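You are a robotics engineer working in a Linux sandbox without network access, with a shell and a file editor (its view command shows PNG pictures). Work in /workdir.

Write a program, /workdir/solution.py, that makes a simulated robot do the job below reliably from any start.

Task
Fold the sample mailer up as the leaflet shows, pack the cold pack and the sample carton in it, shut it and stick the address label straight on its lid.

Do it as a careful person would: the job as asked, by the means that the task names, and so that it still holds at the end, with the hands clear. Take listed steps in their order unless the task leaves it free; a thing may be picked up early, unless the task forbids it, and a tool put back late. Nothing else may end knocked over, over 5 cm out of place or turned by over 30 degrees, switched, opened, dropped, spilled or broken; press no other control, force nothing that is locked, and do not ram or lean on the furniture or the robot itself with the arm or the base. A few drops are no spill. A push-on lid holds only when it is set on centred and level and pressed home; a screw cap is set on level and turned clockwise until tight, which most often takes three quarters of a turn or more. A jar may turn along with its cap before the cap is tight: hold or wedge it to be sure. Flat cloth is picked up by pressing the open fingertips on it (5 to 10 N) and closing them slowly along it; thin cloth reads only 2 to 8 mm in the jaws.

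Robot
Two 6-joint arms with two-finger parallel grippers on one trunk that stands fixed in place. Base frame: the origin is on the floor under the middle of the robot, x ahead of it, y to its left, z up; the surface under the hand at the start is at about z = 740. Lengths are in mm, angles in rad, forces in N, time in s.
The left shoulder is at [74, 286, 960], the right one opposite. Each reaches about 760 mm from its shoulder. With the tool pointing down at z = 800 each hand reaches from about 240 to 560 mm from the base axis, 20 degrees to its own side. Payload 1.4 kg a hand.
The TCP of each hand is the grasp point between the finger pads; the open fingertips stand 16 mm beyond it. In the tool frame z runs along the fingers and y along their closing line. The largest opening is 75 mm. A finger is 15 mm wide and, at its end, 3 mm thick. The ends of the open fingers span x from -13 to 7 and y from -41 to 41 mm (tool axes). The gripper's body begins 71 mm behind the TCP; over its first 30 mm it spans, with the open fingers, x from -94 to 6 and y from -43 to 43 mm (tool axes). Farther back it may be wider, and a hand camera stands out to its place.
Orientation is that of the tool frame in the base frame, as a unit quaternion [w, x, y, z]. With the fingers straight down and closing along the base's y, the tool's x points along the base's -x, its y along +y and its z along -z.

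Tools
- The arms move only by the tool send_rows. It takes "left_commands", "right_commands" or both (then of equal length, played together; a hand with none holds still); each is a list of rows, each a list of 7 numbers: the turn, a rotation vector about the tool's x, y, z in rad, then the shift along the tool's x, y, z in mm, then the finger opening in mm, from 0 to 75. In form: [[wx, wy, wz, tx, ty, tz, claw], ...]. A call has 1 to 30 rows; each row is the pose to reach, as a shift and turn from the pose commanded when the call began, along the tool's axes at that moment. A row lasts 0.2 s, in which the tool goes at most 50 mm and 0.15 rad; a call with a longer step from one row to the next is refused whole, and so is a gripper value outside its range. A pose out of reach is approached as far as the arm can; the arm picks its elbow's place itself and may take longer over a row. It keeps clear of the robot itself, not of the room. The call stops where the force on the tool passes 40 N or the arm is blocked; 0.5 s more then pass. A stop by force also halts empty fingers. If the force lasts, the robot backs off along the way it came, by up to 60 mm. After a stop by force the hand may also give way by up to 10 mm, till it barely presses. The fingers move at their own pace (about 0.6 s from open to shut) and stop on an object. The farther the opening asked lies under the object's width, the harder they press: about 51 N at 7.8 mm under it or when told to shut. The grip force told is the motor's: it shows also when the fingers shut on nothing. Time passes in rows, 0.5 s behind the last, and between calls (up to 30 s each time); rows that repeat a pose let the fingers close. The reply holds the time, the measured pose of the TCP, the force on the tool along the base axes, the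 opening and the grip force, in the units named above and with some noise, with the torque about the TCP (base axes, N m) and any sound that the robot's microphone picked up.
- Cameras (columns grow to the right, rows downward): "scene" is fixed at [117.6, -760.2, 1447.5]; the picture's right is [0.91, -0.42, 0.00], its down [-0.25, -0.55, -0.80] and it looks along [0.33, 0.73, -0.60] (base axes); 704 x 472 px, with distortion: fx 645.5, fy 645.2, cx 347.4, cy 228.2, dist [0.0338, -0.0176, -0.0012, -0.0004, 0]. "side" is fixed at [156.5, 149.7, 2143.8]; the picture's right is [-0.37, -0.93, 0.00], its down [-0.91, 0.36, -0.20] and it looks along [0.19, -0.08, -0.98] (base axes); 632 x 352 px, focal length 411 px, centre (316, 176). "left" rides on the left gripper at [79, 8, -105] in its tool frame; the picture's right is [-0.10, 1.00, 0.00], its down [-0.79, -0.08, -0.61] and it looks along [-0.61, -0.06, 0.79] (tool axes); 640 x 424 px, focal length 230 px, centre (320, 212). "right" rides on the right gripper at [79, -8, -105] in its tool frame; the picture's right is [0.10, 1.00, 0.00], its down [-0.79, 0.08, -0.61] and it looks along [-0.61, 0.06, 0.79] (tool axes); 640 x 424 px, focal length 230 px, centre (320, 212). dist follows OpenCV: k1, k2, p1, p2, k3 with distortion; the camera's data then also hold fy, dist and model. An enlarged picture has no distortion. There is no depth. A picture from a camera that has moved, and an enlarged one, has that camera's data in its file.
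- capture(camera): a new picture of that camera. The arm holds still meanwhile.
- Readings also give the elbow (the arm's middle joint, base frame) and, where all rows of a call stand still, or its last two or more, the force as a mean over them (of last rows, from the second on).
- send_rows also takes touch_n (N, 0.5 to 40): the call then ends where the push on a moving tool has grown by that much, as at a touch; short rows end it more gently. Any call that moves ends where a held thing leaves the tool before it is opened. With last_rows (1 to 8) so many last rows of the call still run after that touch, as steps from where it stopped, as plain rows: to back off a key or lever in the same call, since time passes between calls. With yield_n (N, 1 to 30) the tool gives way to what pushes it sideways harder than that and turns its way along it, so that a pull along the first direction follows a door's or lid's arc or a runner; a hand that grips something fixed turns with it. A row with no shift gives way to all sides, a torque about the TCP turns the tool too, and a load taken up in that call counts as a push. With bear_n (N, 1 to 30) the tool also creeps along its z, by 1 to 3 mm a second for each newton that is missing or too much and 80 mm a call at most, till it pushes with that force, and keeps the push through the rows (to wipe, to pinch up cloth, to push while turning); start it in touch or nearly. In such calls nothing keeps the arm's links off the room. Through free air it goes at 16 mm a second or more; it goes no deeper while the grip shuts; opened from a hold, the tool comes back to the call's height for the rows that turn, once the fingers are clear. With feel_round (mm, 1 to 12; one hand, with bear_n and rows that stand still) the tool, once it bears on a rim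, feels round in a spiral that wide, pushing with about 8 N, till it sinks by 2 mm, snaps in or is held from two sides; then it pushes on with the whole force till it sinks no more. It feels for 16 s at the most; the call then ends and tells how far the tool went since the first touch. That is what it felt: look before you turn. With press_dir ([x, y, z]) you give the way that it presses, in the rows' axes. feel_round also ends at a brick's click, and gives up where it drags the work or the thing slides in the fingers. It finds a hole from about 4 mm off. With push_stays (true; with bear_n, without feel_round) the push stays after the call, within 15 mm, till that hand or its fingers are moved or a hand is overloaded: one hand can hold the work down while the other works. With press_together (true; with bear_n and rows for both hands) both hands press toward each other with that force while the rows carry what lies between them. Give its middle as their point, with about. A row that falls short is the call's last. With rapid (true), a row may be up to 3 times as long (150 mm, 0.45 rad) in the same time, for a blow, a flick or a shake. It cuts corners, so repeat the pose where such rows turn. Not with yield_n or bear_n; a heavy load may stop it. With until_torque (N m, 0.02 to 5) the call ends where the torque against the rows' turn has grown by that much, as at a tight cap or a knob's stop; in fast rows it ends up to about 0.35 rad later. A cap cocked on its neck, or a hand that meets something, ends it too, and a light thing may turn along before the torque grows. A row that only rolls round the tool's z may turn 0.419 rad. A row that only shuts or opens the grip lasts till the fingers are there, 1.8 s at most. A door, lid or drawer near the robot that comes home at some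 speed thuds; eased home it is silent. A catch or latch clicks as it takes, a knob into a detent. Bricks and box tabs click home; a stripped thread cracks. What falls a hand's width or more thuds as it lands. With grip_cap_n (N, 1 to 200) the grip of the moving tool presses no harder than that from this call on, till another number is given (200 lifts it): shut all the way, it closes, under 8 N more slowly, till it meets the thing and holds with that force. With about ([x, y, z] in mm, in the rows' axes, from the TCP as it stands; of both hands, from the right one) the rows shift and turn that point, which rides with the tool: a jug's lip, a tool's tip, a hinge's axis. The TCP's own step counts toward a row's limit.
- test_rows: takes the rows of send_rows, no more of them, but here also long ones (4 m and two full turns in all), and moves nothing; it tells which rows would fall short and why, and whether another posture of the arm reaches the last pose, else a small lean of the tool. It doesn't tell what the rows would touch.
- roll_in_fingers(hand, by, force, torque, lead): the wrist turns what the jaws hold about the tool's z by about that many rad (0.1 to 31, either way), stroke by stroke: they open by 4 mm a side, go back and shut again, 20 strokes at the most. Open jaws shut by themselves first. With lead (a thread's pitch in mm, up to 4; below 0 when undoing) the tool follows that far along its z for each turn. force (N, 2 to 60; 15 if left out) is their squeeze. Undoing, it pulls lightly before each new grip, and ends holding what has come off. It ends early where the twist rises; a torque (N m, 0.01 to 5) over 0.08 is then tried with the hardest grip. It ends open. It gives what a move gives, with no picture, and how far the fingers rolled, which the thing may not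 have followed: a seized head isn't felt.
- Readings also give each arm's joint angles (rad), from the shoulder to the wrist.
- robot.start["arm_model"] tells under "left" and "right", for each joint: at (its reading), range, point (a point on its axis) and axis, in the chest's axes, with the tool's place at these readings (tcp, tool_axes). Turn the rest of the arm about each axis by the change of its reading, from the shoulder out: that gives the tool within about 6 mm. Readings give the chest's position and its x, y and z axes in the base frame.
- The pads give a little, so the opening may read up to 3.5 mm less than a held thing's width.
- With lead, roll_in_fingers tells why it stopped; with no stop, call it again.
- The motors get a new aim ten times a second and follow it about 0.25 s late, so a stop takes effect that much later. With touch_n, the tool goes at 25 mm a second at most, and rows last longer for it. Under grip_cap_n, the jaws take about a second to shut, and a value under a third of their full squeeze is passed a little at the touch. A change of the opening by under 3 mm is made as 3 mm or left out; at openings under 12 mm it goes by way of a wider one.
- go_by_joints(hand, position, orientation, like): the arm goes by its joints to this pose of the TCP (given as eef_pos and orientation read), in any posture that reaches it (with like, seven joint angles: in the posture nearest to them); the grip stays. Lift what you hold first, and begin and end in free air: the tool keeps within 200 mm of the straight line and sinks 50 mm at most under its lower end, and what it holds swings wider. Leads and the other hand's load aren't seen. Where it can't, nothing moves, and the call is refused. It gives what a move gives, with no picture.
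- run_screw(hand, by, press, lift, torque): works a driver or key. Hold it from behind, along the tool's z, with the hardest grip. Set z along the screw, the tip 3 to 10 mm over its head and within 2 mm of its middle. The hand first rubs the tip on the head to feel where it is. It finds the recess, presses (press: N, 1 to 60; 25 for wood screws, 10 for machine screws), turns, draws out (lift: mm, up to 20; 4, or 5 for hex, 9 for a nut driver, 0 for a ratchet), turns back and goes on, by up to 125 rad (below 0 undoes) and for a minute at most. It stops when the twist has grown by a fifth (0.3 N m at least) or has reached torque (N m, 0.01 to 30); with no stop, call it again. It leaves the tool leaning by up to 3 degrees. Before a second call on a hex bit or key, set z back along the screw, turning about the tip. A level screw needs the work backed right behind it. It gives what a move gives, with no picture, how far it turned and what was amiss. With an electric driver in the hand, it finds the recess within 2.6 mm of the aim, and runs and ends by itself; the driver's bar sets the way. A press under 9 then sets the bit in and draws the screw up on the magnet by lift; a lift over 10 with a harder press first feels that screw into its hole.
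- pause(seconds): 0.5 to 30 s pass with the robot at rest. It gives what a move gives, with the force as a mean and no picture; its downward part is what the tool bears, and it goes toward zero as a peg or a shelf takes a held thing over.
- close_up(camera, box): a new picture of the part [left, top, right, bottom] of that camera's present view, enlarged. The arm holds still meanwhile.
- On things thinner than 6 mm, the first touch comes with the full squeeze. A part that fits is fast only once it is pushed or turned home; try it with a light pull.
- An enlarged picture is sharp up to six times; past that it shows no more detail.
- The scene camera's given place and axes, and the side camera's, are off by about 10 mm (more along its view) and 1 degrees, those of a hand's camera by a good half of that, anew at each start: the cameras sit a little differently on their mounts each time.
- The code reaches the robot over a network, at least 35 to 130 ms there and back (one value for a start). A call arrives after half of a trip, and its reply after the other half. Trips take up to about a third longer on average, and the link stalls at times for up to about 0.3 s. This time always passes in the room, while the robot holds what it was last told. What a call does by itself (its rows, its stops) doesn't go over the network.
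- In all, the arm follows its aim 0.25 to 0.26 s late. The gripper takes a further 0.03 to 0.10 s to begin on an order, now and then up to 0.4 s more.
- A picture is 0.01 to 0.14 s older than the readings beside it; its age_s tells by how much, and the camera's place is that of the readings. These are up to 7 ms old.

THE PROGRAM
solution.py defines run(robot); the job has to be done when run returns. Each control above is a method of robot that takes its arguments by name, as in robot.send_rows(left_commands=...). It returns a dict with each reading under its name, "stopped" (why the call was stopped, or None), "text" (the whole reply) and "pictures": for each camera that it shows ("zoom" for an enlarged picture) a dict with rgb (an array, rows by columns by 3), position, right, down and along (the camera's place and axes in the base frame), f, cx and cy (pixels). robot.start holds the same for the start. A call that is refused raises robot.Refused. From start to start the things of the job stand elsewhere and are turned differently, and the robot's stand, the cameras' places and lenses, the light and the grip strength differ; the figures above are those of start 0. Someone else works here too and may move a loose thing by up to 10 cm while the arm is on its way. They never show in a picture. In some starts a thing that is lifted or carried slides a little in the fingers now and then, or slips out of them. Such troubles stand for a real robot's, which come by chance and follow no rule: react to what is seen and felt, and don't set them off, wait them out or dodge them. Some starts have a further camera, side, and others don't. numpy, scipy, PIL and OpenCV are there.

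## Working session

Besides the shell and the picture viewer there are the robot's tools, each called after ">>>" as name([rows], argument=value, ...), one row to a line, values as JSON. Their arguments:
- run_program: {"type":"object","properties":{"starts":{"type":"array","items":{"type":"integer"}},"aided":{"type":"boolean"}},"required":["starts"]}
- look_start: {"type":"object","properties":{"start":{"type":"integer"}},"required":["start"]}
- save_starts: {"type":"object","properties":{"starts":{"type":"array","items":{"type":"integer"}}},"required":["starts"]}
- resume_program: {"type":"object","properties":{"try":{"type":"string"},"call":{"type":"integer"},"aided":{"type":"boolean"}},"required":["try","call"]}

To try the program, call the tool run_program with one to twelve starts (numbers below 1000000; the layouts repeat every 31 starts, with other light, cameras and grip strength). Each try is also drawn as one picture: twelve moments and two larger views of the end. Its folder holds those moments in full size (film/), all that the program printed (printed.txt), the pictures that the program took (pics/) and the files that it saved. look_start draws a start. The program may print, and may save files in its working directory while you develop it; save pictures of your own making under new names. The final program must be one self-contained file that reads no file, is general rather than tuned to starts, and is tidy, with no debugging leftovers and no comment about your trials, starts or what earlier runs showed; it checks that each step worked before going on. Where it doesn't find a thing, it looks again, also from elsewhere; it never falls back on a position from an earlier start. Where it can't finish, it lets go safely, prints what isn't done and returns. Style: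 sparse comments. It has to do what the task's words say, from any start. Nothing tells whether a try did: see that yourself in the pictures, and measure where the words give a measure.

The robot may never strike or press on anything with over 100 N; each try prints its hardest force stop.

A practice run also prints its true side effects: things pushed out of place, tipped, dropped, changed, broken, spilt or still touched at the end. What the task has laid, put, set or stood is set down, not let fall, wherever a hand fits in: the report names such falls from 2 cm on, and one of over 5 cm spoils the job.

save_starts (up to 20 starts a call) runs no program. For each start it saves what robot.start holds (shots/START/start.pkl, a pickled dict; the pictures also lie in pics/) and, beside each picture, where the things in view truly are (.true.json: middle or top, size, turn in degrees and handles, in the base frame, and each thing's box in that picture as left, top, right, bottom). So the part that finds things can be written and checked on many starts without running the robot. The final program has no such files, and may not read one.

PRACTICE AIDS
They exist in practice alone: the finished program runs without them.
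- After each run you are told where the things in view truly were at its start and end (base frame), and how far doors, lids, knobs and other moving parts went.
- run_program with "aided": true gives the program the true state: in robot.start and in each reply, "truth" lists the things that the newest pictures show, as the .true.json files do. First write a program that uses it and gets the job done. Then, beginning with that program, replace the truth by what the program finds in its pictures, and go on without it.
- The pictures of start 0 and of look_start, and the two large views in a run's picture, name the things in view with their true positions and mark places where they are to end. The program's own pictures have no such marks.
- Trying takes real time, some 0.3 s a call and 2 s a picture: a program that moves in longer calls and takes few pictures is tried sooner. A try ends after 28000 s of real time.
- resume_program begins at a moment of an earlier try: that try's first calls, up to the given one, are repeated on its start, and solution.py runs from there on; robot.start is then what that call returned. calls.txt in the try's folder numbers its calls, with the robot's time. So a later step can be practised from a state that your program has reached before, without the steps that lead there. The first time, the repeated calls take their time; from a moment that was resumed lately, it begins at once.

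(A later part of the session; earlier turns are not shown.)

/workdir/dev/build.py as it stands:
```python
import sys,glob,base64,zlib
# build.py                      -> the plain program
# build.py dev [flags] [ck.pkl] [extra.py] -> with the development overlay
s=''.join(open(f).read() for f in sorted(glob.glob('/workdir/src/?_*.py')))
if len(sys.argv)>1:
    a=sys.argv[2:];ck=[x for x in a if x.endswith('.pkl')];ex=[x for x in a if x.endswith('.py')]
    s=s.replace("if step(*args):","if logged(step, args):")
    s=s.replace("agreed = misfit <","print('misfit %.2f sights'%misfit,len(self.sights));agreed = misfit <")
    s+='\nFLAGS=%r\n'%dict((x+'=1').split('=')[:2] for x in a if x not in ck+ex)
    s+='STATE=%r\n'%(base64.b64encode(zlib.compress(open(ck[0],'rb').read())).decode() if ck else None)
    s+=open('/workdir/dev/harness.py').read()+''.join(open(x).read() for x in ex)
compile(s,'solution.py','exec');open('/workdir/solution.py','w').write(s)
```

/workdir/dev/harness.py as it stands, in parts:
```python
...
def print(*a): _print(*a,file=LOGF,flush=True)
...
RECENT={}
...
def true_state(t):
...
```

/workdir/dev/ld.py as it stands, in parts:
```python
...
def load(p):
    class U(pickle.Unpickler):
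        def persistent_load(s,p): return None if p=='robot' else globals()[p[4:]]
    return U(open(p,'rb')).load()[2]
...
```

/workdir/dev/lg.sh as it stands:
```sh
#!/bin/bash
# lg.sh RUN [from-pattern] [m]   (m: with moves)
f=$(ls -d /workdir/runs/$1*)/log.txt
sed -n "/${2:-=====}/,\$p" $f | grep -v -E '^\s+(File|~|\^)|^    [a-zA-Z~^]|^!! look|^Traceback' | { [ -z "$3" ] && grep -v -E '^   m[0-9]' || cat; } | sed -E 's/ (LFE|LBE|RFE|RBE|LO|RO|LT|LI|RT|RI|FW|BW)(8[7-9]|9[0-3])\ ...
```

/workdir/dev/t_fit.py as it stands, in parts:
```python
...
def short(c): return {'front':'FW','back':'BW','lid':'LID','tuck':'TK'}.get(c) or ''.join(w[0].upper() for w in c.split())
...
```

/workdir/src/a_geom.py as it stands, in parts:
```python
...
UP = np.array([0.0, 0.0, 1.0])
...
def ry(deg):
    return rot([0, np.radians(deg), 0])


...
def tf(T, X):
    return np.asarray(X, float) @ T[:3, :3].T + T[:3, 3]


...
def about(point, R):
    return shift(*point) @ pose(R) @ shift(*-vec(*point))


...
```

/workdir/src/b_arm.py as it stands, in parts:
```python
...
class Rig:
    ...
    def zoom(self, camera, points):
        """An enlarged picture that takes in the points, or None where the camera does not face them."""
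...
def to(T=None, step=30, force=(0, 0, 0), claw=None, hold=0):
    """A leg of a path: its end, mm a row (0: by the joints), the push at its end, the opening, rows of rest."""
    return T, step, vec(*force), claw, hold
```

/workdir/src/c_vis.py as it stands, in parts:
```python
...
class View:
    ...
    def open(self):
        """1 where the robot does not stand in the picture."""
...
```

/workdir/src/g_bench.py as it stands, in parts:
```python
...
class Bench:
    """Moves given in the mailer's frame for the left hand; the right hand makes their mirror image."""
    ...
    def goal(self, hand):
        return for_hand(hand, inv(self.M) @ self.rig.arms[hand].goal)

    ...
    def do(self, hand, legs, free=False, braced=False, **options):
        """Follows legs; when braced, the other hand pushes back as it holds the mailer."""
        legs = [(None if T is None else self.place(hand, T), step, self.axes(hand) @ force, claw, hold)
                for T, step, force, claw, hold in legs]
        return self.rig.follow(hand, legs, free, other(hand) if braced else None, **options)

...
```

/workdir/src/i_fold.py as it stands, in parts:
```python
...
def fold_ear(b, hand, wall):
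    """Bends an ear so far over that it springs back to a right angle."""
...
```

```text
[497] failed roll_side_left gaps 59.8 2.7 FW92 BW89 TK-2 LFE88 LBE91 LO3 LT4 LI26 RFE75 RBE93 RT4 RW3
ENDED in 5 rolling the side walls in: Trouble('a side wall does not lock') calls 497 pics 155 1606s

start 27: the program ran to its end; ended at 960 s after 492 calls; force stops 0; side effects: parcel is still touched; parcel right front ear is still touched; parcel right back ear is still touched; picture: runs/086_start27/film.png
truly, at the start (base frame, mm): sample mailer middle [423.0, 20.0, 741.0], turned -24.0 degrees; cold pack middle [462.0, 459.0, 749.0], turned -80.0 degrees; sample mailer inside top [424.0, 24.0, 743.0], turned -24.0 degrees; sample carton middle [277.0, 340.0, 749.0], turned 11.0 degrees; address label middle [557.0, -226.0, 816.0], turned -106.0 degrees; sample mailer left lid wing middle [403.0, 226.0, 741.0], turned to 0.0 degrees (shut 90.0, open 0.0); sample mailer left back ear middle [356.0, 147.0, 741.0], turned to 0.0 degrees (shut 90.0, open 0.0); sample mailer left inner wall middle [249.0, 96.0, 741.0], turned to 0.0 degrees (shut 90.0, open 0.0); sample mailer left wall top middle [281.0, 82.0, 741.0], turned to 0.0 degrees (shut 90.0, open 0.0); sample mailer left outer wall middle [313.0, 68.0, 741.0], turned to -0.0 degrees (shut 90.0, open 0.0); sample mailer lid middle [494.0, 185.0, 741.0], turned to -0.0 degrees (shut 90.0, open 0.0); sample mailer back wall middle [459.0, 104.0, 741.0], turned to -0.0 degrees (shut 90.0, open 0.0); sample mailer tuck flap middle [528.0, 263.0, 741.0], turned to -0.0 degrees (shut 90.0, open 0.0); sample mailer left front ear middle [285.0, -17.0, 741.0], turned to -0.0 degrees (shut 90.0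, open 0.0); sample mailer right lid wing middle [587.0, 146.0, 741.0], turned to 0.0 degrees (shut 90.0, open 0.0); sample mailer right back ear middle [560.0, 58.0, 741.0], turned to 0.0 degrees (shut 90.0, open 0.0)
truly, at the end (base frame, mm): sample mailer middle [391.0, 64.0, 741.0], turned -89.0 degrees; cold pack middle [462.0, 459.0, 749.0], turned -80.0 degrees; sample mailer inside top [395.0, 64.0, 743.0], turned -89.0 degrees; sample carton middle [340.0, 465.0, 749.0], turned 31.0 degrees; address label middle [557.0, -226.0, 815.0], turned -106.0 degrees; sample mailer right back ear middle [426.0, -20.0, 772.0], turned to 90.6 degrees (shut 90.0, open 0.0); sample mailer right front ear middle [360.0, -21.0, 772.0], turned to 90.7 degrees (shut 90.0, open 0.0); sample mailer right outer wall middle [393.0, -56.0, 742.0], turned to 0.7 degrees (shut 90.0, open 0.0); sample mailer right wall top middle [394.0, -90.0, 742.0], turned to 0.6 degrees (shut 90.0, open 0.0); sample mailer back wall middle [450.0, 66.0, 773.0], turned to 89.2 degrees (shut 90.0, open 0.0); sample mailer front wall middle [332.0, 63.0, 773.0], turned to 90.0 degrees (shut 90.0, open 0.0); sample mailer right inner wall middle [395.0, -125.0, 743.0], turned to 0.4 degrees (shut 90.0, open 0.0); sample mailer right lid wing middle [455.0, -35.0, 863.0], turned to 0.7 degrees (shut 90.0, open 0.0); sample mailer left lid wing middle [452.0, 166.0, 863.0], turned to -1.4 degrees (shut 90.0, open 0.0); sample mailer tuck flap middle [457.0, 66.0, 947.0], turned to -0.0 degrees (shut 90.0, open 0.0); sample mailer lid middle [453.0, 66.0, 862.0], turned to -1.5 degrees (shut 90.0, open 0.0)
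truly, parts that move: sample mailer left lid wing turns from 90 (shut) to 0 (open) degrees: 0 at the start, -1.5 to 1.4 on the way, -1.4 at the end; sample mailer left back ear turns from 90 (shut) to 0 (open) degrees: 0 at the start, -31.4 to 172 on the way, 70.4 at the end; sample mailer left inner wall turns from 90 (shut) to 0 (open) degrees: 0 at the start, -1.1 to 13 on the way, -0.5 at the end; sample mailer left wall top turns from 90 (shut) to 0 (open) degrees: 0 at the start, 0 to 71.6 on the way, 34.6 at the end; sample mailer left outer wall turns from 90 (shut) to 0 (open) degrees: -0 at the start, -7.1 to 11.4 on the way, -0 at the end; sample mailer lid turns from 90 (shut) to 0 (open) degrees: -0 at the start, -4.5 to 0.4 on the way, -1.5 at the end; sample mailer back wall turns from 90 (shut) to 0 (open) degrees: -0 at the start, -2.5 to 150.2 on the way, 89.2 at the end; sample mailer tuck flap turns from 90 (shut) to 0 (open) degrees: -0 at the start, -0 to -0 on the way, -0 at the end
[416] failed roll_side_left gaps 59.5 2.3 FW90 BW89 TK-2 LFE88 LBE90 LO5 LT-20 LI44 LW-2 RFE89 RBE88 RT2
[454] failed roll_side_left gaps 60.3 2.3 FW90 BW88 TK-3 LFE88 LBE90 LO5 LT-18 LI45 LW-2 RFE88 RBE88 RT2
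[492] failed roll_side_left gaps 59.8 2.3 FW90 BW88 TK-2 LFE88 LBE90 LO5 LT-17 LI46 LW-2 RFE88 RBE88 RT2
ENDED in 5 rolling the side walls in: Trouble('a side wall does not lock') calls 492 pics 137 1477s

start 1: the program ran to its end; ended at 692 s after 361 calls; force stops 0; side effects: parcel is still touched; parcel right back ear is still touched; parcel right side is still touched; parcel right front ear is still touched; picture: runs/086_start1/film.png
truly, at the start (base frame, mm): sample mailer middle [504.0, 105.0, 741.0], turned -164.0 degrees; cold pack middle [574.0, 336.0, 749.0], turned -133.0 degrees; sample mailer inside top [505.0, 102.0, 743.0], turned -164.0 degrees; sample carton middle [437.0, 335.0, 749.0], turned -13.0 degrees; address label middle [543.0, -312.0, 816.0], turned -119.0 degrees; sample mailer right inner wall middle [322.0, 54.0, 741.0], turned to 0.0 degrees (shut 90.0, open 0.0); sample mailer right wall top middle [355.0, 64.0, 741.0], turned to 0.0 degrees (shut 90.0, open 0.0); sample mailer right back ear middle [421.0, -10.0, 741.0], turned to 0.0 degrees (shut 90.0, open 0.0); sample mailer right outer wall middle [388.0, 73.0, 741.0], turned to -0.0 degrees (shut 90.0, open 0.0); sample mailer right lid wing middle [456.0, -95.0, 741.0], turned to 0.0 degrees (shut 90.0, open 0.0); sample mailer right front ear middle [373.0, 161.0, 741.0], turned to -0.0 degrees (shut 90.0, open 0.0); sample mailer back wall middle [528.0, 18.0, 741.0], turned to -0.0 degrees (shut 90.0, open 0.0); sample mailer lid middle [552.0, -67.0, 741.0], turned to -0.0 degrees (shut 90.0, open 0.0); sample mailer tuck flap middle [575.0, -149.0, 741.0], turned to -0.0 degrees (shut 90.0, open 0.0); sample mailer front wall middle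 [479.0, 192.0, 741.0], turned to 0.0 degrees (shut 90.0, open 0.0); sample mailer left lid wing middle [649.0, -41.0, 741.0], turned to 0.0 degrees (shut 90.0, open 0.0)
truly, at the end (base frame, mm): sample mailer middle [398.0, 39.0, 741.0], turned -90.0 degrees; cold pack middle [574.0, 336.0, 749.0], turned -133.0 degrees; sample mailer inside top [402.0, 39.0, 743.0], turned -90.0 degrees; sample carton middle [468.0, 402.0, 749.0], turned -4.0 degrees; address label middle [543.0, -312.0, 815.0], turned -119.0 degrees; sample mailer right back ear middle [432.0, -46.0, 772.0], turned to 89.4 degrees (shut 90.0, open 0.0); sample mailer right outer wall middle [399.0, -81.0, 742.0], turned to 0.1 degrees (shut 90.0, open 0.0); sample mailer right front ear middle [348.0, -47.0, 781.0], turned to 88.9 degrees (shut 90.0, open 0.0); sample mailer right wall top middle [399.0, -116.0, 742.0], turned to -0.3 degrees (shut 90.0, open 0.0); sample mailer back wall middle [458.0, 39.0, 773.0], turned to 88.3 degrees (shut 90.0, open 0.0); sample mailer right inner wall middle [399.0, -150.0, 742.0], turned to 0.3 degrees (shut 90.0, open 0.0); sample mailer front wall middle [324.0, 39.0, 769.0], turned to 61.0 degrees (shut 90.0, open 0.0); sample mailer right lid wing middle [462.0, -61.0, 863.0], turned to 1.4 degrees (shut 90.0, open 0.0); sample mailer left lid wing middle [462.0, 140.0, 862.0], turned to -1.3 degrees (shut 90.0, open 0.0); sample mailer tuck flap middle [467.0, 39.0, 947.0], turned to -0.0 degrees (shut 90.0, open 0.0); sample mailer lid middle [462.0, 39.0, 862.0], turned to -1.4 degrees (shut 90.0, open 0.0)
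truly, parts that move: sample mailer right inner wall turns from 90 (shut) to 0 (open) degrees: 0 at the start, 0 to 0.3 on the way, 0.3 at the end; sample mailer right wall top turns from 90 (shut) to 0 (open) degrees: 0 at the start, -0.3 to 0.1 on the way, -0.3 at the end; sample mailer right back ear turns from 90 (shut) to 0 (open) degrees: 0 at the start, -32.9 to 170.2 on the way, 89.4 at the end; sample mailer right outer wall turns from 90 (shut) to 0 (open) degrees: -0 at the start, -0 to 2 on the way, 0.1 at the end; sample mailer right lid wing turns from 90 (shut) to 0 (open) degrees: 0 at the start, 0 to 1.5 on the way, 1.4 at the end; sample mailer right front ear turns from 90 (shut) to 0 (open) degrees: -0 at the start, -0 to 172 on the way, 88.9 at the end; sample mailer back wall turns from 90 (shut) to 0 (open) degrees: -0 at the start, -2.5 to 150.8 on the way, 88.3 at the end; sample mailer lid turns from 90 (shut) to 0 (open) degrees: -0 at the start, -1.4 to 0.8 on the way, -1.4 at the end
[345] miss fold_ear_left_front something is in the left hand's way
[353] miss fold_ear_left_front something is in the left hand's way
[361] miss fold_ear_left_front something is in the left hand's way
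ENDED in 4 folding the ears in: Trouble('an ear does not stay in') calls 361 pics 112 941s

start 5: the program ran to its end; ended at 270 s after 154 calls; force stops 0; side effects: none; picture: runs/086_start5/film.png
truly, at the start (base frame, mm): sample mailer middle [387.0, 43.0, 741.0], turned -11.0 degrees; cold pack middle [607.0, 479.0, 749.0], turned 46.0 degrees; sample mailer inside top [388.0, 47.0, 743.0], turned -11.0 degrees; sample carton middle [482.0, 431.0, 749.0], turned 103.0 degrees; address label middle [537.0, -177.0, 816.0], turned -89.0 degrees; sample mailer left front ear middle [262.0, -24.0, 741.0], turned to -0.0 degrees (shut 90.0, open 0.0); sample mailer front wall middle [371.0, -46.0, 741.0], turned to 0.0 degrees (shut 90.0, open 0.0); sample mailer left outer wall middle [270.0, 66.0, 741.0], turned to -0.0 degrees (shut 90.0, open 0.0); sample mailer left wall top middle [235.0, 72.0, 741.0], turned to -0.0 degrees (shut 90.0, open 0.0); sample mailer left inner wall middle [202.0, 79.0, 741.0], turned to -0.0 degrees (shut 90.0, open 0.0); sample mailer left back ear middle [295.0, 151.0, 741.0], turned to 0.0 degrees (shut 90.0, open 0.0); sample mailer right front ear middle [480.0, -65.0, 741.0], turned to -0.0 degrees (shut 90.0, open 0.0); sample mailer back wall middle [404.0, 132.0, 741.0], turned to -0.0 degrees (shut 90.0, open 0.0); sample mailer right outer wall middle [505.0, 21.0, 741.0], turned to -0.0 degrees (shut 90.0, open 0.0); sample mailer right wall top middle [540.0, 14.0, 741.0], turned to 0.0 degrees (shut 90.0, open 0.0); sample mailer right back ear middle [513.0, 110.0, 741.0], turned to 0.0 degrees (shut 90.0, open 0.0)
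truly, at the end (base frame, mm): sample mailer middle [425.0, 15.0, 742.0], turned -77.0 degrees; cold pack middle [607.0, 479.0, 749.0], turned 46.0 degrees; sample mailer inside top [428.0, 16.0, 743.0], turned -77.0 degrees; sample carton middle [482.0, 431.0, 749.0], turned 103.0 degrees; address label middle [537.0, -177.0, 815.0], turned -89.0 degrees; sample mailer right outer wall middle [451.0, -102.0, 742.0], turned to -0.0 degrees (shut 90.0, open 0.0); sample mailer right front ear middle [362.0, -113.0, 742.0], turned to 0.0 degrees (shut 90.0, open 0.0); sample mailer right wall top middle [459.0, -136.0, 742.0], turned to 0.1 degrees (shut 90.0, open 0.0); sample mailer right inner wall middle [466.0, -169.0, 742.0], turned to 0.1 degrees (shut 90.0, open 0.0); sample mailer front wall middle [337.0, -4.0, 742.0], turned to -0.0 degrees (shut 90.0, open 0.0); sample mailer right back ear middle [536.0, -73.0, 742.0], turned to 0.0 degrees (shut 90.0, open 0.0); sample mailer back wall middle [513.0, 35.0, 742.0], turned to -0.0 degrees (shut 90.0, open 0.0); label feeder middle [598.0, -176.0, 777.0], turned -89.0 degrees; sample mailer right lid wing middle [622.0, -43.0, 742.0], turned to 0.0 degrees (shut 90.0, open 0.0); sample mailer left front ear middle [313.0, 104.0, 742.0], turned to 0.0 degrees (shut 90.0, open 0.0); sample mailer left outer wall middle [398.0, 133.0, 742.0], turned to -0.0 degrees (shut 90.0, open 0.0)
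truly, parts that move: sample mailer left front ear turns from 90 (shut) to 0 (open) degrees: -0 at the start, -0 to -0 on the way, 0 at the end; sample mailer front wall turns from 90 (shut) to 0 (open) degrees: 0 at the start, 0 to 0 on the way, -0 at the end; sample mailer left outer wall turns from 90 (shut) to 0 (open) degrees: -0 at the start, -0 to -0 on the way, -0 at the end; sample mailer left wall top turns from 90 (shut) to 0 (open) degrees: -0 at the start, -0 to -0 on the way, 0 at the end; sample mailer left inner wall turns from 90 (shut) to 0 (open) degrees: -0 at the start, -0 to -0 on the way, 0 at the end; sample mailer left back ear turns from 90 (shut) to 0 (open) degrees: 0 at the start, 0 to 0 on the way, 0 at the end; sample mailer right front ear turns from 90 (shut) to 0 (open) degrees: -0 at the start, -0 to -0 on the way, 0 at the end; sample mailer back wall turns from 90 (shut) to 0 (open) degrees: -0 at the start, -0.1 to -0 on the way, -0 at the end
[138] miss hold_right something is in the right hand's way
[146] miss hold_right something is in the right hand's way
[154] miss hold_right something is in the right hand's way
ENDED in 3 raising the front and back walls: Trouble('the mailer could not be held down') calls 154 pics 50 283s

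start 11: the program ran to its end; ended at 675 s after 361 calls; force stops 0; side effects: none; picture: runs/086_start11/film.png
truly, at the start (base frame, mm): sample mailer middle [424.0, 235.0, 741.0], turned 174.0 degrees; cold pack middle [436.0, 531.0, 749.0], turned 106.0 degrees; sample mailer inside top [423.0, 231.0, 743.0], turned 174.0 degrees; sample carton middle [310.0, 416.0, 749.0], turned 20.0 degrees; address label middle [531.0, -207.0, 816.0], turned -60.0 degrees; sample mailer right wall top middle [270.0, 250.0, 741.0], turned to -0.0 degrees (shut 90.0, open 0.0); sample mailer right inner wall middle [236.0, 253.0, 741.0], turned to -0.0 degrees (shut 90.0, open 0.0); sample mailer right outer wall middle [304.0, 247.0, 741.0], turned to -0.0 degrees (shut 90.0, open 0.0); sample mailer right front ear middle [322.0, 335.0, 741.0], turned to -0.0 degrees (shut 90.0, open 0.0); sample mailer right lid wing middle [306.0, 66.0, 741.0], turned to 0.0 degrees (shut 90.0, open 0.0); sample mailer tuck flap middle [398.0, -28.0, 741.0], turned to -0.0 degrees (shut 90.0, open 0.0); sample mailer right back ear middle [304.0, 157.0, 741.0], turned to 0.0 degrees (shut 90.0, open 0.0); sample mailer lid middle [406.0, 56.0, 741.0], turned to -0.0 degrees (shut 90.0, open 0.0); sample mailer front wall middle [433.0, 325.0, 741.0], turned to 0.0 degrees (shut 90.0, open 0.0); sample mailer back wall middle [415.0, 145.0, 741.0], turned to -0.0 degrees (shut 90.0, open 0.0); sample mailer left lid wing middle [506.0, 46.0, 741.0], turned to 0.0 degrees (shut 90.0, open 0.0)
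truly, at the end (base frame, mm): sample mailer middle [361.0, 179.0, 741.0], turned -80.0 degrees; cold pack middle [436.0, 531.0, 749.0], turned 106.0 degrees; sample mailer inside top [364.0, 180.0, 743.0], turned -80.0 degrees; sample carton middle [321.0, 494.0, 749.0], turned 31.0 degrees; address label middle [531.0, -207.0, 816.0], turned -60.0 degrees; sample mailer left front ear middle [266.0, 276.0, 766.0], turned to 0.0 degrees (shut 90.0, open 0.0); sample mailer front wall middle [284.0, 166.0, 766.0], turned to 53.0 degrees (shut 90.0, open 0.0); sample mailer left outer wall middle [341.0, 297.0, 742.0], turned to 0.3 degrees (shut 90.0, open 0.0); sample mailer left wall top middle [335.0, 332.0, 742.0], turned to 1.0 degrees (shut 90.0, open 0.0); sample mailer left inner wall middle [329.0, 365.0, 743.0], turned to 1.1 degrees (shut 90.0, open 0.0); sample mailer left lid wing middle [414.0, 290.0, 862.0], turned to 1.0 degrees (shut 90.0, open 0.0); sample mailer left back ear middle [406.0, 299.0, 771.0], turned to -6.0 degrees (shut 90.0, open 0.0); sample mailer right front ear middle [320.0, 80.0, 781.0], turned to 77.5 degrees (shut 90.0, open 0.0); sample mailer back wall middle [422.0, 189.0, 773.0], turned to 83.6 degrees (shut 90.0, open 0.0); sample mailer lid middle [431.0, 191.0, 861.0], turned to 0.9 degrees (shut 90.0, open 0.0); sample mailer tuck flap middle [439.0, 192.0, 946.0], turned to 0.0 degrees (shut 90.0, open 0.0)
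truly, parts that move: sample mailer right wall top turns from 90 (shut) to 0 (open) degrees: -0 at the start, -0.3 to 0.5 on the way, -0.1 at the end; sample mailer right inner wall turns from 90 (shut) to 0 (open) degrees: -0 at the start, -0 to 0.3 on the way, 0.2 at the end; sample mailer right outer wall turns from 90 (shut) to 0 (open) degrees: -0 at the start, -0 to 2.3 on the way, 0 at the end; sample mailer right front ear turns from 90 (shut) to 0 (open) degrees: -0 at the start, -0 to 171.5 on the way, 77.5 at the end; sample mailer right lid wing turns from 90 (shut) to 0 (open) degrees: 0 at the start, -0.5 to 1.3 on the way, -0.5 at the end; sample mailer tuck flap turns from 90 (shut) to 0 (open) degrees: -0 at the start, -0 to -0 on the way, 0 at the end; sample mailer right back ear turns from 90 (shut) to 0 (open) degrees: 0 at the start, -30.2 to 172 on the way, 89.5 at the end; sample mailer lid turns from 90 (shut) to 0 (open) degrees: -0 at the start, -0.3 to 0.9 on the way, 0.9 at the end
[359] take_front ["left hand : row 10 (row 10: the arm would meet the robot's body; short by 14.0 mm and 0.035 rad)"]
[361] take_front ["left hand : row 1 (row 1: the arm would meet the robot's body; short by 3.0 mm and 0.017 rad)"]
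ENDED in 4 folding the ears in: Trouble('the left hand was stopped on its way') calls 361 pics 102 906s

start 23: the program ran to its end; ended at 1418 s after 738 calls; force stops 0; side effects: parcel lid is still touched; parcel right dust is still touched; picture: runs/086_start23/film.png
truly, at the start (base frame, mm): sample mailer middle [404.0, 9.0, 741.0], turned -26.0 degrees; cold pack middle [599.0, 387.0, 749.0], turned -90.0 degrees; sample mailer inside top [405.0, 13.0, 743.0], turned -26.0 degrees; sample carton middle [439.0, 398.0, 749.0], turned 0.0 degrees; address label middle [414.0, -316.0, 816.0], turned -91.0 degrees; label feeder middle [475.0, -317.0, 777.0], turned -91.0 degrees; sample mailer left lid wing middle [391.0, 215.0, 741.0], turned to 0.0 degrees (shut 90.0, open 0.0); sample mailer left back ear middle [342.0, 138.0, 741.0], turned to 0.0 degrees (shut 90.0, open 0.0); sample mailer left inner wall middle [233.0, 91.0, 741.0], turned to -0.0 degrees (shut 90.0, open 0.0); sample mailer left wall top middle [264.0, 76.0, 741.0], turned to -0.0 degrees (shut 90.0, open 0.0); sample mailer left outer wall middle [295.0, 61.0, 741.0], turned to -0.0 degrees (shut 90.0, open 0.0); sample mailer lid middle [481.0, 171.0, 741.0], turned to -0.0 degrees (shut 90.0, open 0.0); sample mailer back wall middle [443.0, 91.0, 741.0], turned to -0.0 degrees (shut 90.0, open 0.0); sample mailer tuck flap middle [518.0, 248.0, 741.0], turned to -0.0 degrees (shut 90.0, open 0.0); sample mailer left front ear middle [265.0, -23.0, 741.0], turned to -0.0 degrees (shut 90.0, open 0.0); sample mailer right lid wing middle [572.0, 128.0, 741.0], turned to 0.0 degrees (shut 90.0, open 0.0)
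truly, at the end (base frame, mm): sample mailer middle [370.0, 142.0, 742.0], turned -89.0 degrees; cold pack middle [368.0, 98.0, 753.0], turned -180.0 degrees; sample mailer inside top [374.0, 142.0, 743.0], turned -89.0 degrees; sample carton middle [371.0, 170.0, 753.0], turned 7.0 degrees; address label middle [414.0, -316.0, 816.0], turned -91.0 degrees; sample mailer right lid wing middle [429.0, 90.0, 863.0], turned to 172.0 degrees (shut 90.0, open 0.0); sample mailer right wall top middle [372.0, 57.0, 805.0], turned to 90.5 degrees (shut 90.0, open 0.0); sample mailer lid middle [431.0, 144.0, 862.0], turned to -1.4 degrees (shut 90.0, open 0.0); sample mailer right back ear middle [405.0, 58.0, 773.0], turned to 89.5 degrees (shut 90.0, open 0.0); sample mailer right inner wall middle [372.0, 61.0, 774.0], turned to 88.8 degrees (shut 90.0, open 0.0); sample mailer right outer wall middle [372.0, 54.0, 774.0], turned to 89.6 degrees (shut 90.0, open 0.0); sample mailer tuck flap middle [409.0, 144.0, 935.0], turned to 58.4 degrees (shut 90.0, open 0.0); sample mailer left lid wing middle [406.0, 225.0, 863.0], turned to 78.9 degrees (shut 90.0, open 0.0); sample mailer back wall middle [429.0, 143.0, 774.0], turned to 89.8 degrees (shut 90.0, open 0.0); sample mailer right front ear middle [339.0, 56.0, 773.0], turned to 89.5 degrees (shut 90.0, open 0.0); sample mailer left wall top middle [368.0, 227.0, 805.0], turned to 90.6 degrees (shut 90.0, open 0.0)
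truly, parts that move: sample mailer left lid wing turns from 90 (shut) to 0 (open) degrees: 0 at the start, -0.3 to 162.3 on the way, 78.9 at the end; sample mailer left back ear turns from 90 (shut) to 0 (open) degrees: 0 at the start, -31 to 172 on the way, 89.5 at the end; sample mailer left inner wall turns from 90 (shut) to 0 (open) degrees: -0 at the start, -0 to 105.3 on the way, 88.7 at the end; sample mailer left wall top turns from 90 (shut) to 0 (open) degrees: -0 at the start, -0 to 99.6 on the way, 90.6 at the end; sample mailer left outer wall turns from 90 (shut) to 0 (open) degrees: -0 at the start, -7.2 to 90.4 on the way, 89.6 at the end; sample mailer lid turns from 90 (shut) to 0 (open) degrees: -0 at the start, -4.1 to 1.1 on the way, -1.4 at the end; sample mailer back wall turns from 90 (shut) to 0 (open) degrees: -0 at the start, -1.1 to 149.9 on the way, 89.8 at the end; sample mailer tuck flap turns from 90 (shut) to 0 (open) degrees: -0 at the start, -0 to 136.5 on the way, 58.4 at the end
[661] stop in fold_flaps<run stopped in row 3 (left hand): the held thing left the tool; the commanded pose is now the measured one
[680] failed fold_flaps gaps 60.0 59.8 FW89 BW89 TK67 LFE83 LBE83 LO89 LT86 LI87 LW78 RFE82 RBE82 RO89 RT89 RI98 RW92
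[690] failed hold_lid gaps 60.0 40.0 FW89 BW90 LID2 TK68 LFE82 LBE83 LO90 LT88 LI90 LW78 RFE84 RBE84 RO89 RT91 RI99 RW91
[721] failed fold_flaps gaps 59.8 60.0 FW89 BW89 TK59 LFE83 LBE83 LO89 LT87 LI87 LW78 RFE82 RBE81 RO89 RT89 RI98 RW103
[738] miss fold_flaps something is in the left hand's way
ENDED in 7 folding the lid's flaps: Trouble("the lid's flaps do not stay in") calls 738 pics 247 1982s
```

```bash
cd /workdir; dev/lg.sh 086_start27 "> roll_side_left" m | head -32 | cut -c1-130; dev/lg.sh 086_start0 "> roll_side_left" m | head -26| cut -c1-130
```

```text
> roll_side_left 378
 m379 roll_side l [-235 -12 51] lag [-1 2 1] F [0 0 0] g0 dq [-4 23 0 -12 -22 10] 
 m380 roll_side r [-85 7 3] lag [0 -4 -3] F [0 0 0] g2 dq [-7 -18 18 -19 -29 16] 
 m381 roll_side l [-195 -12 6] lag [4 0 2] F [0 0 0] g0 dq [12 -24 13 -27 6 26] 
 m382 roll_side r [-85 7 3] lag [0 -2 -1] F [0 0 -12] g2 dq [8 77 32 100 -32 -20] 
 look 386 roll_side share 0.82 moved (0.2 4.0 -1.7) err (-1.7 -0.2 0.1) | FW86 LO11 LT7 LI6
 m387 roll_side l [-150 -12 80] lag [2 -2 0] F [1 0 0] g0 dq [15 -24 14 -18 -6 30] 
 m388 roll_side l [-89 -12 94] lag [-4 5 1] F [2 0 -1] g0 dq [6 -23 -17 -20 22 20] 
 m389 roll_side l [-106 -12 80] lag [-4 3 0] F [1 0 -1] g44 dq [-6 21 8 -17 -22 -20] 
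 m390 roll_side l [-78 -12 64] lag [-1 9 7] F [1 0 -3] g44 dq [4 19 -23 25 22 9] 
 m391 roll_side l [-77 -12 44] lag [7 1 4] F [-2 0 -1] g44 dq [5 21 -22 25 24 11] 
 m392 roll_side l [-68 -12 18] lag [0 4 4] F [0 0 -2] g44 dq [4 20 -16 16 17 12] 
 m393 roll_side l [-85 -12 18] lag [-3 1 1] F [0 0 0] g2 dq [-7 -28 11 -17 -13 -15] 
> seat_tabs 393 left
 m394 seat_tabs l [-85 -12 18] lag [-2 1 2] F [0 0 0] g3 dq [-5 -28 10 -17 -11 -15] 
 m395 seat_tabs l [-85 -12 6] lag [-3 0 1] F [0 0 -14] g3 dq [-5 75 48 35 -19 -5] 
 m396 seat_tabs l [-85 -12 22] lag [-4 1 1] F [0 0 0] g17 dq [-5 -27 -18 18 -2 -6] 
 m397 seat_tabs l [-85 -12 22] lag [-3 1 1] F [0 0 0] g2 dq [-5 -27 -18 14 -6 -6] 
 m398 seat_tabs l [-85 -12 22] lag [-3 1 1] F [0 0 0] g3 dq [-5 -27 -18 13 -6 -6] 
 m399 seat_tabs l [-85 -12 6] lag [-2 2 3] F [0 0 -14] g3 dq [-3 78 36 45 -15 -2] 
 m400 seat_tabs l [-85 -12 22] lag [-5 2 1] F [0 0 0] g17 dq [-5 -25 -20 16 5 -4] 
 m401 seat_tabs l [-85 -12 22] lag [-3 1 0] F [0 0 0] g2 dq [-3 -23 -18 11 -2 -3] 
 m402 seat_tabs l [-85 -12 22] lag [-3 2 0] F [0 0 0] g3 dq [-3 -23 -18 9 -1 -3] 
 m403 seat_tabs l [-85 -12 6] lag [-3 2 3] F [0 0 -14] g3 dq [-5 75 41 38 -13 -2] 
 m404 seat_tabs l [-85 -12 22] lag [-5 2 1] F [0 0 0] g17 dq [-3 -30 -13 11 12 -4] 
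 m405 seat_tabs l [-85 -12 22] lag [-3 2 1] F [0 0 0] g2 dq [-3 -30 -13 6 -1 -1] 
 m406 seat_tabs l [-85 -12 22] lag [-3 2 1] F [0 0 0] g3 dq [-3 -30 -13 6 -1 1] 
 m407 seat_tabs l [-85 -12 6] lag [-2 2 3] F [0 0 -14] g3 dq [-3 73 43 36 -12 4] 
 m408 seat_tabs l [-85 -12 22] lag [-6 3 1] F [0 0 0] g17 dq [-3 -23 -24 21 17 -4] 
 m409 seat_tabs l [-85 -12 22] lag [-3 2 1] F [0 0 0] g2 dq [-3 -23 -22 14 1 -1] 
 m410 seat_tabs l [-85 -12 22] lag [-2 4 2] F [0 0 -10] g2 dq [-3 17 4 49 -5 0] 
 gaps 2.1 2.3
> roll_side_left 302
 m303 roll_side l [-235 -12 51] lag [-1 -1 0] F [0 0 0] g0 dq [-7 18 10 -14 -23 -13] 
 m304 roll_side r [-85 8 6] lag [1 0 -1] F [0 0 0] g3 dq [-10 -22 12 -26 -20 12] 
 m305 roll_side l [-195 -12 6] lag [5 -1 1] F [0 0 0] g0 dq [14 -24 15 -18 6 27] 
 m306 roll_side r [-84 8 5] lag [2 -1 2] F [0 0 -12] g3 dq [5 73 31 96 -46 -14] 
 look 310 roll_side share 0.77 moved (1.6 2.5 0.4) err (-0.6 -0.1 0.2) | FW85 LO11 LT6 LI5
 m311 roll_side l [-150 -12 80] lag [-1 -1 -2] F [1 0 0] g0 dq [9 -20 13 -14 4 26] 
 m312 roll_side l [-89 -12 94] lag [-2 1 0] F [1 0 -1] g0 dq [11 -19 -20 -13 13 19] 
 m313 roll_side l [-106 -12 80] lag [-3 2 0] F [2 0 -1] g44 dq [-4 17 13 -15 -32 -14] 
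 m314 roll_side l [-78 -12 64] lag [2 3 3] F [1 0 -3] g44 dq [17 19 -9 18 24 24] 
 m315 roll_side l [-77 -12 44] lag [0 0 -3] F [-2 0 -2] g44 dq [2 35 -7 30 54 8] 
 m316 roll_side l [-68 -12 18] lag [-3 0 0] F [0 0 -2] g44 dq [5 27 -15 26 20 11] 
 m317 roll_side l [-85 -12 18] lag [-3 0 0] F [0 0 0] g9 dq [-7 -24 13 -16 -18 -23] 
> seat_tabs 317 left
 m318 seat_tabs l [-85 -12 18] lag [-3 1 0] F [0 0 0] g9 dq [-7 -24 11 -14 -16 -22] 
 m319 seat_tabs l [-85 -12 6] lag [-3 3 -9] F [0 0 -14] g9 dq [-7 107 54 2 -28 -19] 
 m320 seat_tabs l [-85 -12 22] lag [-6 1 3] F [0 0 0] g17 dq [-5 -35 -20 26 7 -8] 
 m321 seat_tabs l [-85 -12 22] lag [-3 1 2] F [0 0 0] g8 dq [-2 -35 -16 15 -4 -8] 
 m322 seat_tabs l [-85 -12 22] lag [-3 1 2] F [0 0 0] g9 dq [-2 -33 -16 15 -4 -8] 
 m323 seat_tabs l [-85 -12 6] lag [-3 3 5] F [0 0 -14] g9 dq [-3 64 47 49 -15 -10] 
 m324 seat_tabs l [-85 -12 22] lag [-2 0 1] F [0 0 0] g18 dq [0 -28 -20 17 -6 -6] 
 m325 seat_tabs l [-85 -12 22] lag [-3 1 1] F [0 0 0] g9 dq [0 -28 -20 19 1 -6] 
 m326 seat_tabs l [-85 -12 22] lag [-3 1 1] F [0 0 0] g9 dq [0 -28 -20 15 1 -6] 
 m327 seat_tabs l [-85 -12 6] lag [-4 3 6] F [0 0 -14] g9 dq [-2 64 44 56 -10 -12] 
 m328 seat_tabs l [-85 -12 22] lag [-2 0 0] F [0 0 0] g16 dq [0 -26 -16 10 -4 -6] 
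 m329 seat_tabs l [-85 -12 22] lag [-4 1 0] F [0 0 0] g9 dq [-2 -26 -16 10 0 -8] 
```

```bash
cd /workdir; for s in 27 20; do echo "-- $s"; dev/lg.sh 086_start$s "> fold_ear_left_back" | grep -E "look|>" | head -7 | sed -E 's/share.*\|(.*\|)?/|/' | cut -c1-120; grep -h -A3 "> fold_ear_left_back" runs/086_start$s/log.txt >/dev/null; grep "look.*fold_ear" runs/086_start$s/log.txt | sed -E 's/.*err[^|]*//' ; done; echo; for s in 0 8; do echo "-- $s"; dev/lg.sh 086_start$s "===== 4" | sed '/===== 5/,$d' | sed -E 's/share//; s/moved//' | cut -c1-130; done
```

```text
-- 27
> fold_ear_left_back 354
 look 366 fold_ear | RO2
> fold_ear_left_front 366
 look 378 fold_ear | FW86
> roll_side_left 378
 look 386 roll_side | FW86 LO11 LT7 LI6
> seat_tabs 393 left
| FW90 BW63 LBE-10 RBE88 | off  1.5s
| FW90 BW63 LBE-10 RFE88 RBE88 | off  2.2s
| FW87 BW89 RFE90 RBE90 RO2 | off  1.5s
| FW86 BW89 RFE90 RBE90 | off  2.2s
-- 20
> fold_ear_left_back 359
 look 371 fold_ear |
> fold_ear_left_front 371
 look 383 fold_ear |
> roll_side_left 383
 look 391 roll_side | off RFE-14
> seat_tabs 398 left
| FW88 BW61 LBE-8 RBE89 | off  1.6s
| FW88 BW62 LBE-8 RFE90 RBE89 | off  2.2s
| FW89 BW89 RFE88 RBE89 | off  1.8s
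| FW89 BW89 RFE88 RBE89 | off  2.5s

-- 0
===== 4 folding the ears in
 look 222 move_on  0.83  (3.8 -4.0 -0.1) err (-1.6 -0.9 0.0) | BW78 LBE-7
> fold_ear_right_back 222
 look 234 fold_ear  0.86  (-0.1 -0.8 -0.4) err (-1.2 -0.8 0.2) | BW60 LBE-7
> fold_ear_right_front 234
 look 246 fold_ear  0.87  (-0.5 -0.3 -0.1) err (-1.5 -0.2 0.5) | BW60 LBE-7
> right_back 246
 look 257 right_back  0.84  (-0.1 -1.8 -1.1) err (-1.4 0.0 0.1) | BW81 LBE-7
 look 272 join_ears  0.80  (-0.5 0.1 0.9) err (-1.0 -0.6 0.2) |
 look 278 join_ears  0.85  (0.8 0.6 -0.1) err (-0.2 -0.1 0.2) |
> fold_ear_left_back 278
 look 290 fold_ear  0.86  (0.6 3.6 -1.9) err (-0.6 0.3 0.1) |
> fold_ear_left_front 290
 look 302 fold_ear  0.84  (0.3 0.1 0.0) err (-0.4 0.4 0.1) |
CK 5 call 302 pics 105
-- 8
===== 4 folding the ears in
 look 289 move_on  0.75  (7.4 -5.7 -0.5) err (-0.8 -1.0 -0.2) | BW72 LBE-5
 look 296 move_on  0.73  (6.5 -5.3 -0.3) err (-0.6 -0.7 -0.2) | BW73 LBE-5
> fold_ear_right_back 296
 look 308 fold_ear  0.73  (-1.5 1.2 0.7) err (-0.5 -0.5 -0.1) | BW62 LBE-5
> fold_ear_right_front 308
 look 320 fold_ear  0.75  (-0.7 0.4 0.4) err (-1.0 -0.2 -0.0) | BW62 LBE-5
> right_back 320
 look 331 right_back  0.60  (1.6 0.2 -0.4) err (1.3 0.1 -0.2) | BW81 LBE-5
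 look 346 join_ears  0.71  (-1.4 -0.5 -0.1) err (-0.3 -0.4 -0.3) | BW81
 look 352 join_ears  0.80  (-0.8 0.1 0.2) err (-0.8 -0.3 -0.0) | BW81 LBE-5
 look 367 join_ears  0.77  (0.9 0.2 -0.2) err (-0.0 -0.1 -0.2) |
 look 373 join_ears  0.78  (1.0 0.2 -0.2) err (1.2 0.0 -0.4) | FW60
 look 379 join_ears  0.78  (-0.2 -0.3 0.0) err (0.4 -0.2 -0.4) | LBE-5
> take_front 379
 look 389 join_ears  0.79  (4.9 4.2 0.3) err (-0.3 0.1 -0.1) | BW78 LBE-5
 look 404 join_ears  0.72  (0.6 -0.6 -0.6) err (-0.3 0.3 -0.2) | FW86 BW86 | off BW-6
 look 410 join_ears  0.78  (-0.8 -0.0 0.2) err (-0.9 -0.5 -0.2) | FW86 BW83 LBE-5
 look 425 join_ears  0.73  (1.4 0.2 -0.1) err (0.5 -0.1 -0.2) | FW86 | off BW-7
 look 431 join_ears  0.74  (-1.2 -0.2 0.1) err (-0.7 -0.5 -0.2) | FW86 BW83 LBE-5
 look 446 join_ears  0.64  (1.2 0.3 -0.1) err (0.5 0.0 -0.2) | FW86
 look 452 join_ears  0.70  (0.2 0.2 -0.3) err (0.8 -0.2 -0.2) | FW59 | off TK-16 LID+6
 look 458 join_ears  0.77  (-0.4 0.1 0.1) err (-0.4 -0.0 -0.3) | LBE-5 | off TK-21 LID+6
<run_path>.Trouble: the right ears could not be gripped together

ENDED in 4 folding the ears in: Trouble('the right ears could not be gripped together')
```

```bash
cd /workdir; cat dev/lk.py; python - <<'EOF'
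import sys,pickle;sys.path.insert(0,'/workdir/dev')
from opt import *
for r,ns in (('086_start27',(366,378,386)),('086_start20',(371,383,391))):
  for n in ns:
    V,M0,A0,loose,far,TM,TA,st,M,A,share=pickle.load(open(f'runs/{r}/look{n}.pkl','rb'))
    print(n,{k:round(v) for k,v in A.items() if 'left' in k and 'ear' in k},{k:round(v) for k,v in TA.items() if 'left' in k and 'ear' in k})
EOF
python dev/lk.py 0.7 runs/086_start27/look378.pkl runs/086_start27/look386.pkl
```

```text
import sys,pickle,cv2,numpy as np
# lk.py scale look.pkl[:names] ... -> tmp/m.png
ims=[];sc=float(sys.argv[1])
for a in sys.argv[2:]:
    p,_,names=a.partition(':')
    for v in pickle.load(open(p,'rb'))[0]:
        if not names or v['name'][:2] in names.split(','):
            im=cv2.imdecode(v['rgb'],1)[:,:,::-1];im=cv2.resize((255*(im/255)**.75).astype(np.uint8),(int(640*sc),int(424*sc)),interpolation=cv2.INTER_AREA)
            cv2.putText(im,p[-7:-4]+v['name'],(3,14),0,.5,(0,255,255),1);ims.append(im)
n=min(len(ims),int(1400/(640*sc)));ims+=[0*ims[0]]*(-len(ims)%n)
cv2.imwrite('/workdir/tmp/m.png',np.vstack([np.hstack(ims[i:i+n]) for i in range(0,len(ims),n)]))
366 {'left front ear': 0, 'left back ear': 90} {}
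378 {'left front ear': 87, 'left back ear': 90} {}
386 {'left front ear': 87, 'left back ear': 92} {}
371 {'left front ear': -1, 'left back ear': 89} {}
383 {'left front ear': 87, 'left back ear': 87} {}
391 {'left front ear': 87, 'left back ear': 89} {}
```

View /workdir/tmp/m.png

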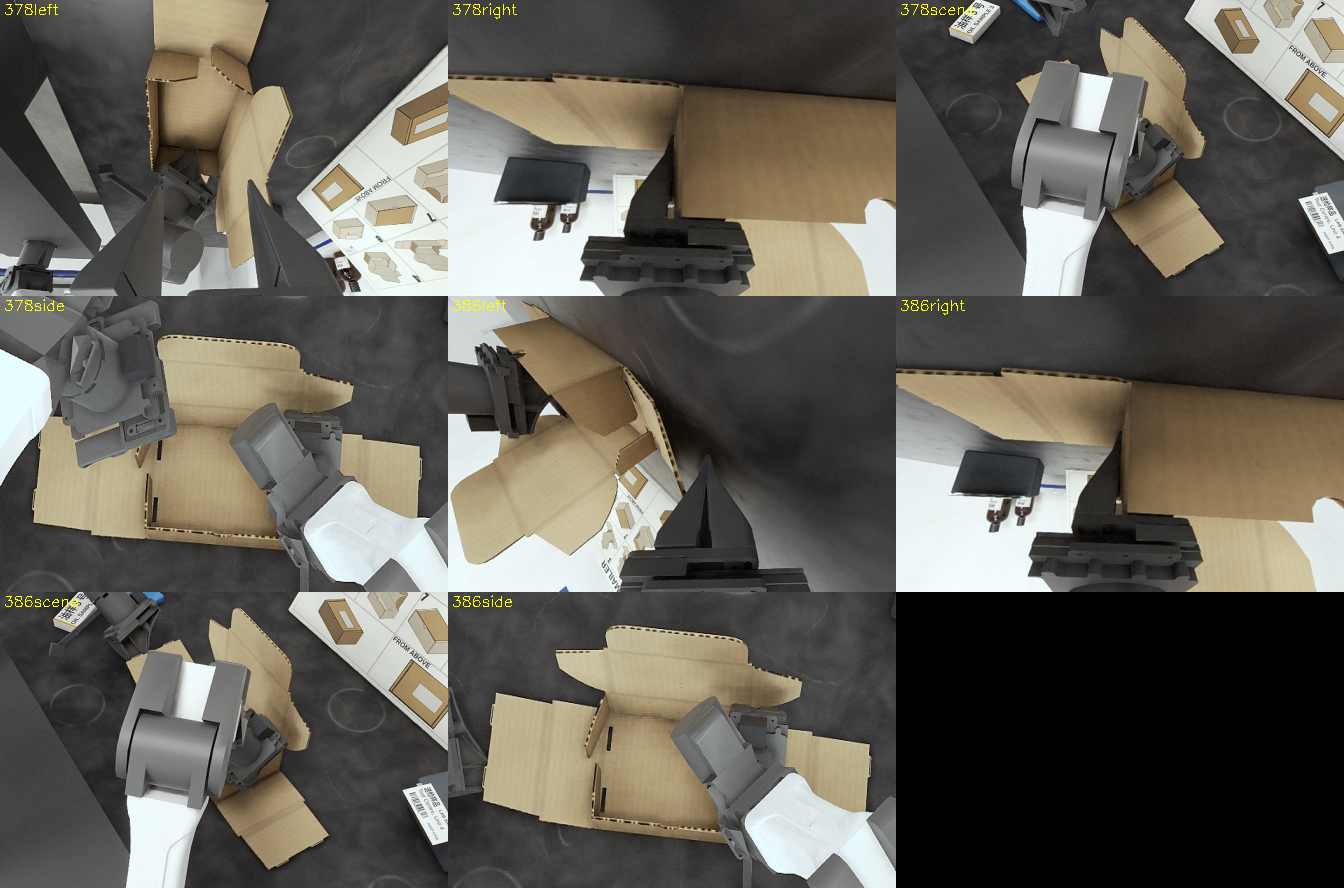

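```bash
cd /workdir; grep CK runs/086_start27/log.txt; cat > dev/x2.py <<'EOF'

def ears(b,tag):
    o=''
    for cam in ('side',):
        v=b.rig.zoom(cam,tf(b.M,[(-110,-70,30),(-60,70,30)]))
        if v: cv2.imwrite(f't{ROBOT.n:03d}.jpg',v.rgb[:,:,::-1],[1,92])
        A=true_state(RECENT)[1];o+=' '.join(f'{short(c)}{A[c]:.1f}' for c in ('front','back','left front ear','left back ear','left outer') if c in A)
    print('  E',ROBOT.n,tag,o)
def experiment(b):
    global TRACE
    ears(b,'start');ROBOT.pause(seconds=20);ears(b,'20 s')
    held=b.goal('right')
    def tilt():
        b.do('right',[to(force=-4*UP),to(about((-88,0,0),ry(-8))@held,5,hold=1)]);ears(b,'tilted')
        b.do('right',[to(held,5),to(force=-12*UP,hold=1)]);ears(b,'down')
    tilt()
    b.angles['left back ear']=75
    fold_ear(b,'left','back');ears(b,'refolded back');ROBOT.pause(seconds=20);ears(b,'20 s');tilt()
    d=Bench.do
    def split(b,hand,legs,*a,**k):
        for leg in legs:
            r=d(b,hand,[leg],*a,**k);ears(b,'leg %s'%b.goal(hand)[:3,3].round())
        return r
    Bench.do=split
    fold_ear(b,'left','front');Bench.do=d
    ears(b,'refolded front');tilt()
EOF
python dev/build.py dev quiet runs/086_start27/ck_5.pkl dev/x2.py
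```

```text
CK 1 call 49 pics 23 92s
CK 2 call 49 pics 23 118s
CK 3 call 174 pics 41 291s
CK 4 call 279 pics 73 591s
CK 5 call 378 pics 113 1019s
```

>>> resume_program(try="086_start27", call=378, aided=true)

```text
start 27: the program ran to its end; ended at 828 s after 71 calls; force stops 0; side effects: parcel is still touched; parcel right front ear is still touched; parcel right back ear is still touched; picture: runs/087_start27/film.png
truly, at the start (base frame, mm): sample mailer middle [423.0, 20.0, 741.0], turned -24.0 degrees; cold pack middle [462.0, 459.0, 749.0], turned -80.0 degrees; sample mailer inside top [424.0, 24.0, 743.0], turned -24.0 degrees; sample carton middle [277.0, 340.0, 749.0], turned 11.0 degrees; address label middle [557.0, -226.0, 816.0], turned -106.0 degrees; sample mailer left lid wing middle [403.0, 226.0, 741.0], turned to 0.0 degrees (shut 90.0, open 0.0); sample mailer left back ear middle [356.0, 147.0, 741.0], turned to 0.0 degrees (shut 90.0, open 0.0); sample mailer left inner wall middle [249.0, 96.0, 741.0], turned to 0.0 degrees (shut 90.0, open 0.0); sample mailer left wall top middle [281.0, 82.0, 741.0], turned to 0.0 degrees (shut 90.0, open 0.0); sample mailer left outer wall middle [313.0, 68.0, 741.0], turned to -0.0 degrees (shut 90.0, open 0.0); sample mailer lid middle [494.0, 185.0, 741.0], turned to -0.0 degrees (shut 90.0, open 0.0); sample mailer back wall middle [459.0, 104.0, 741.0], turned to -0.0 degrees (shut 90.0, open 0.0); sample mailer tuck flap middle [528.0, 263.0, 741.0], turned to -0.0 degrees (shut 90.0, open 0.0); sample mailer left front ear middle [285.0, -17.0, 741.0], turned to -0.0 degrees (shut 90.0, open 0.0); sample mailer right lid wing middle [587.0, 146.0, 741.0],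 turned to 0.0 degrees (shut 90.0, open 0.0); sample mailer right back ear middle [560.0, 58.0, 741.0], turned to 0.0 degrees (shut 90.0, open 0.0)
truly, at the end (base frame, mm): sample mailer middle [393.0, 65.0, 741.0], turned -91.0 degrees; cold pack middle [462.0, 459.0, 749.0], turned -80.0 degrees; sample mailer inside top [397.0, 65.0, 743.0], turned -91.0 degrees; sample carton middle [340.0, 465.0, 749.0], turned 31.0 degrees; address label middle [557.0, -226.0, 815.0], turned -106.0 degrees; sample mailer right back ear middle [425.0, -20.0, 772.0], turned to 90.2 degrees (shut 90.0, open 0.0); sample mailer right front ear middle [357.0, -19.0, 774.0], turned to 90.2 degrees (shut 90.0, open 0.0); sample mailer right outer wall middle [392.0, -55.0, 742.0], turned to 0.8 degrees (shut 90.0, open 0.0); sample mailer right wall top middle [391.0, -90.0, 742.0], turned to 0.3 degrees (shut 90.0, open 0.0); sample mailer back wall middle [452.0, 65.0, 773.0], turned to 89.0 degrees (shut 90.0, open 0.0); sample mailer front wall middle [332.0, 66.0, 773.0], turned to 85.8 degrees (shut 90.0, open 0.0); sample mailer right inner wall middle [391.0, -124.0, 743.0], turned to 0.3 degrees (shut 90.0, open 0.0); sample mailer right lid wing middle [454.0, -36.0, 863.0], turned to 0.8 degrees (shut 90.0, open 0.0); sample mailer left lid wing middle [457.0, 165.0, 863.0], turned to -1.3 degrees (shut 90.0, open 0.0); sample mailer tuck flap middle [459.0, 65.0, 947.0], turned to -0.0 degrees (shut 90.0, open 0.0); sample mailer lid middle [455.0, 65.0, 862.0], turned to -1.4 degrees (shut 90.0, open 0.0)
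truly, parts that move: sample mailer left lid wing turns from 90 (shut) to 0 (open) degrees: 0 at the start, -1.5 to 1.4 on the way, -1.3 at the end; sample mailer left back ear turns from 90 (shut) to 0 (open) degrees: 0 at the start, -31.4 to 172 on the way, 94 at the end; sample mailer left inner wall turns from 90 (shut) to 0 (open) degrees: 0 at the start, 0 to 1.3 on the way, 0.9 at the end; sample mailer left wall top turns from 90 (shut) to 0 (open) degrees: 0 at the start, 0 to 3.2 on the way, 0.8 at the end; sample mailer left outer wall turns from 90 (shut) to 0 (open) degrees: -0 at the start, -7.1 to 0.8 on the way, -0 at the end; sample mailer lid turns from 90 (shut) to 0 (open) degrees: -0 at the start, -4.5 to 0.4 on the way, -1.4 at the end; sample mailer back wall turns from 90 (shut) to 0 (open) degrees: -0 at the start, -2.5 to 150.2 on the way, 89 at the end; sample mailer tuck flap turns from 90 (shut) to 0 (open) degrees: -0 at the start, -0 to -0 on the way, -0 at the end

done calls 449 pics 36 1228s
```

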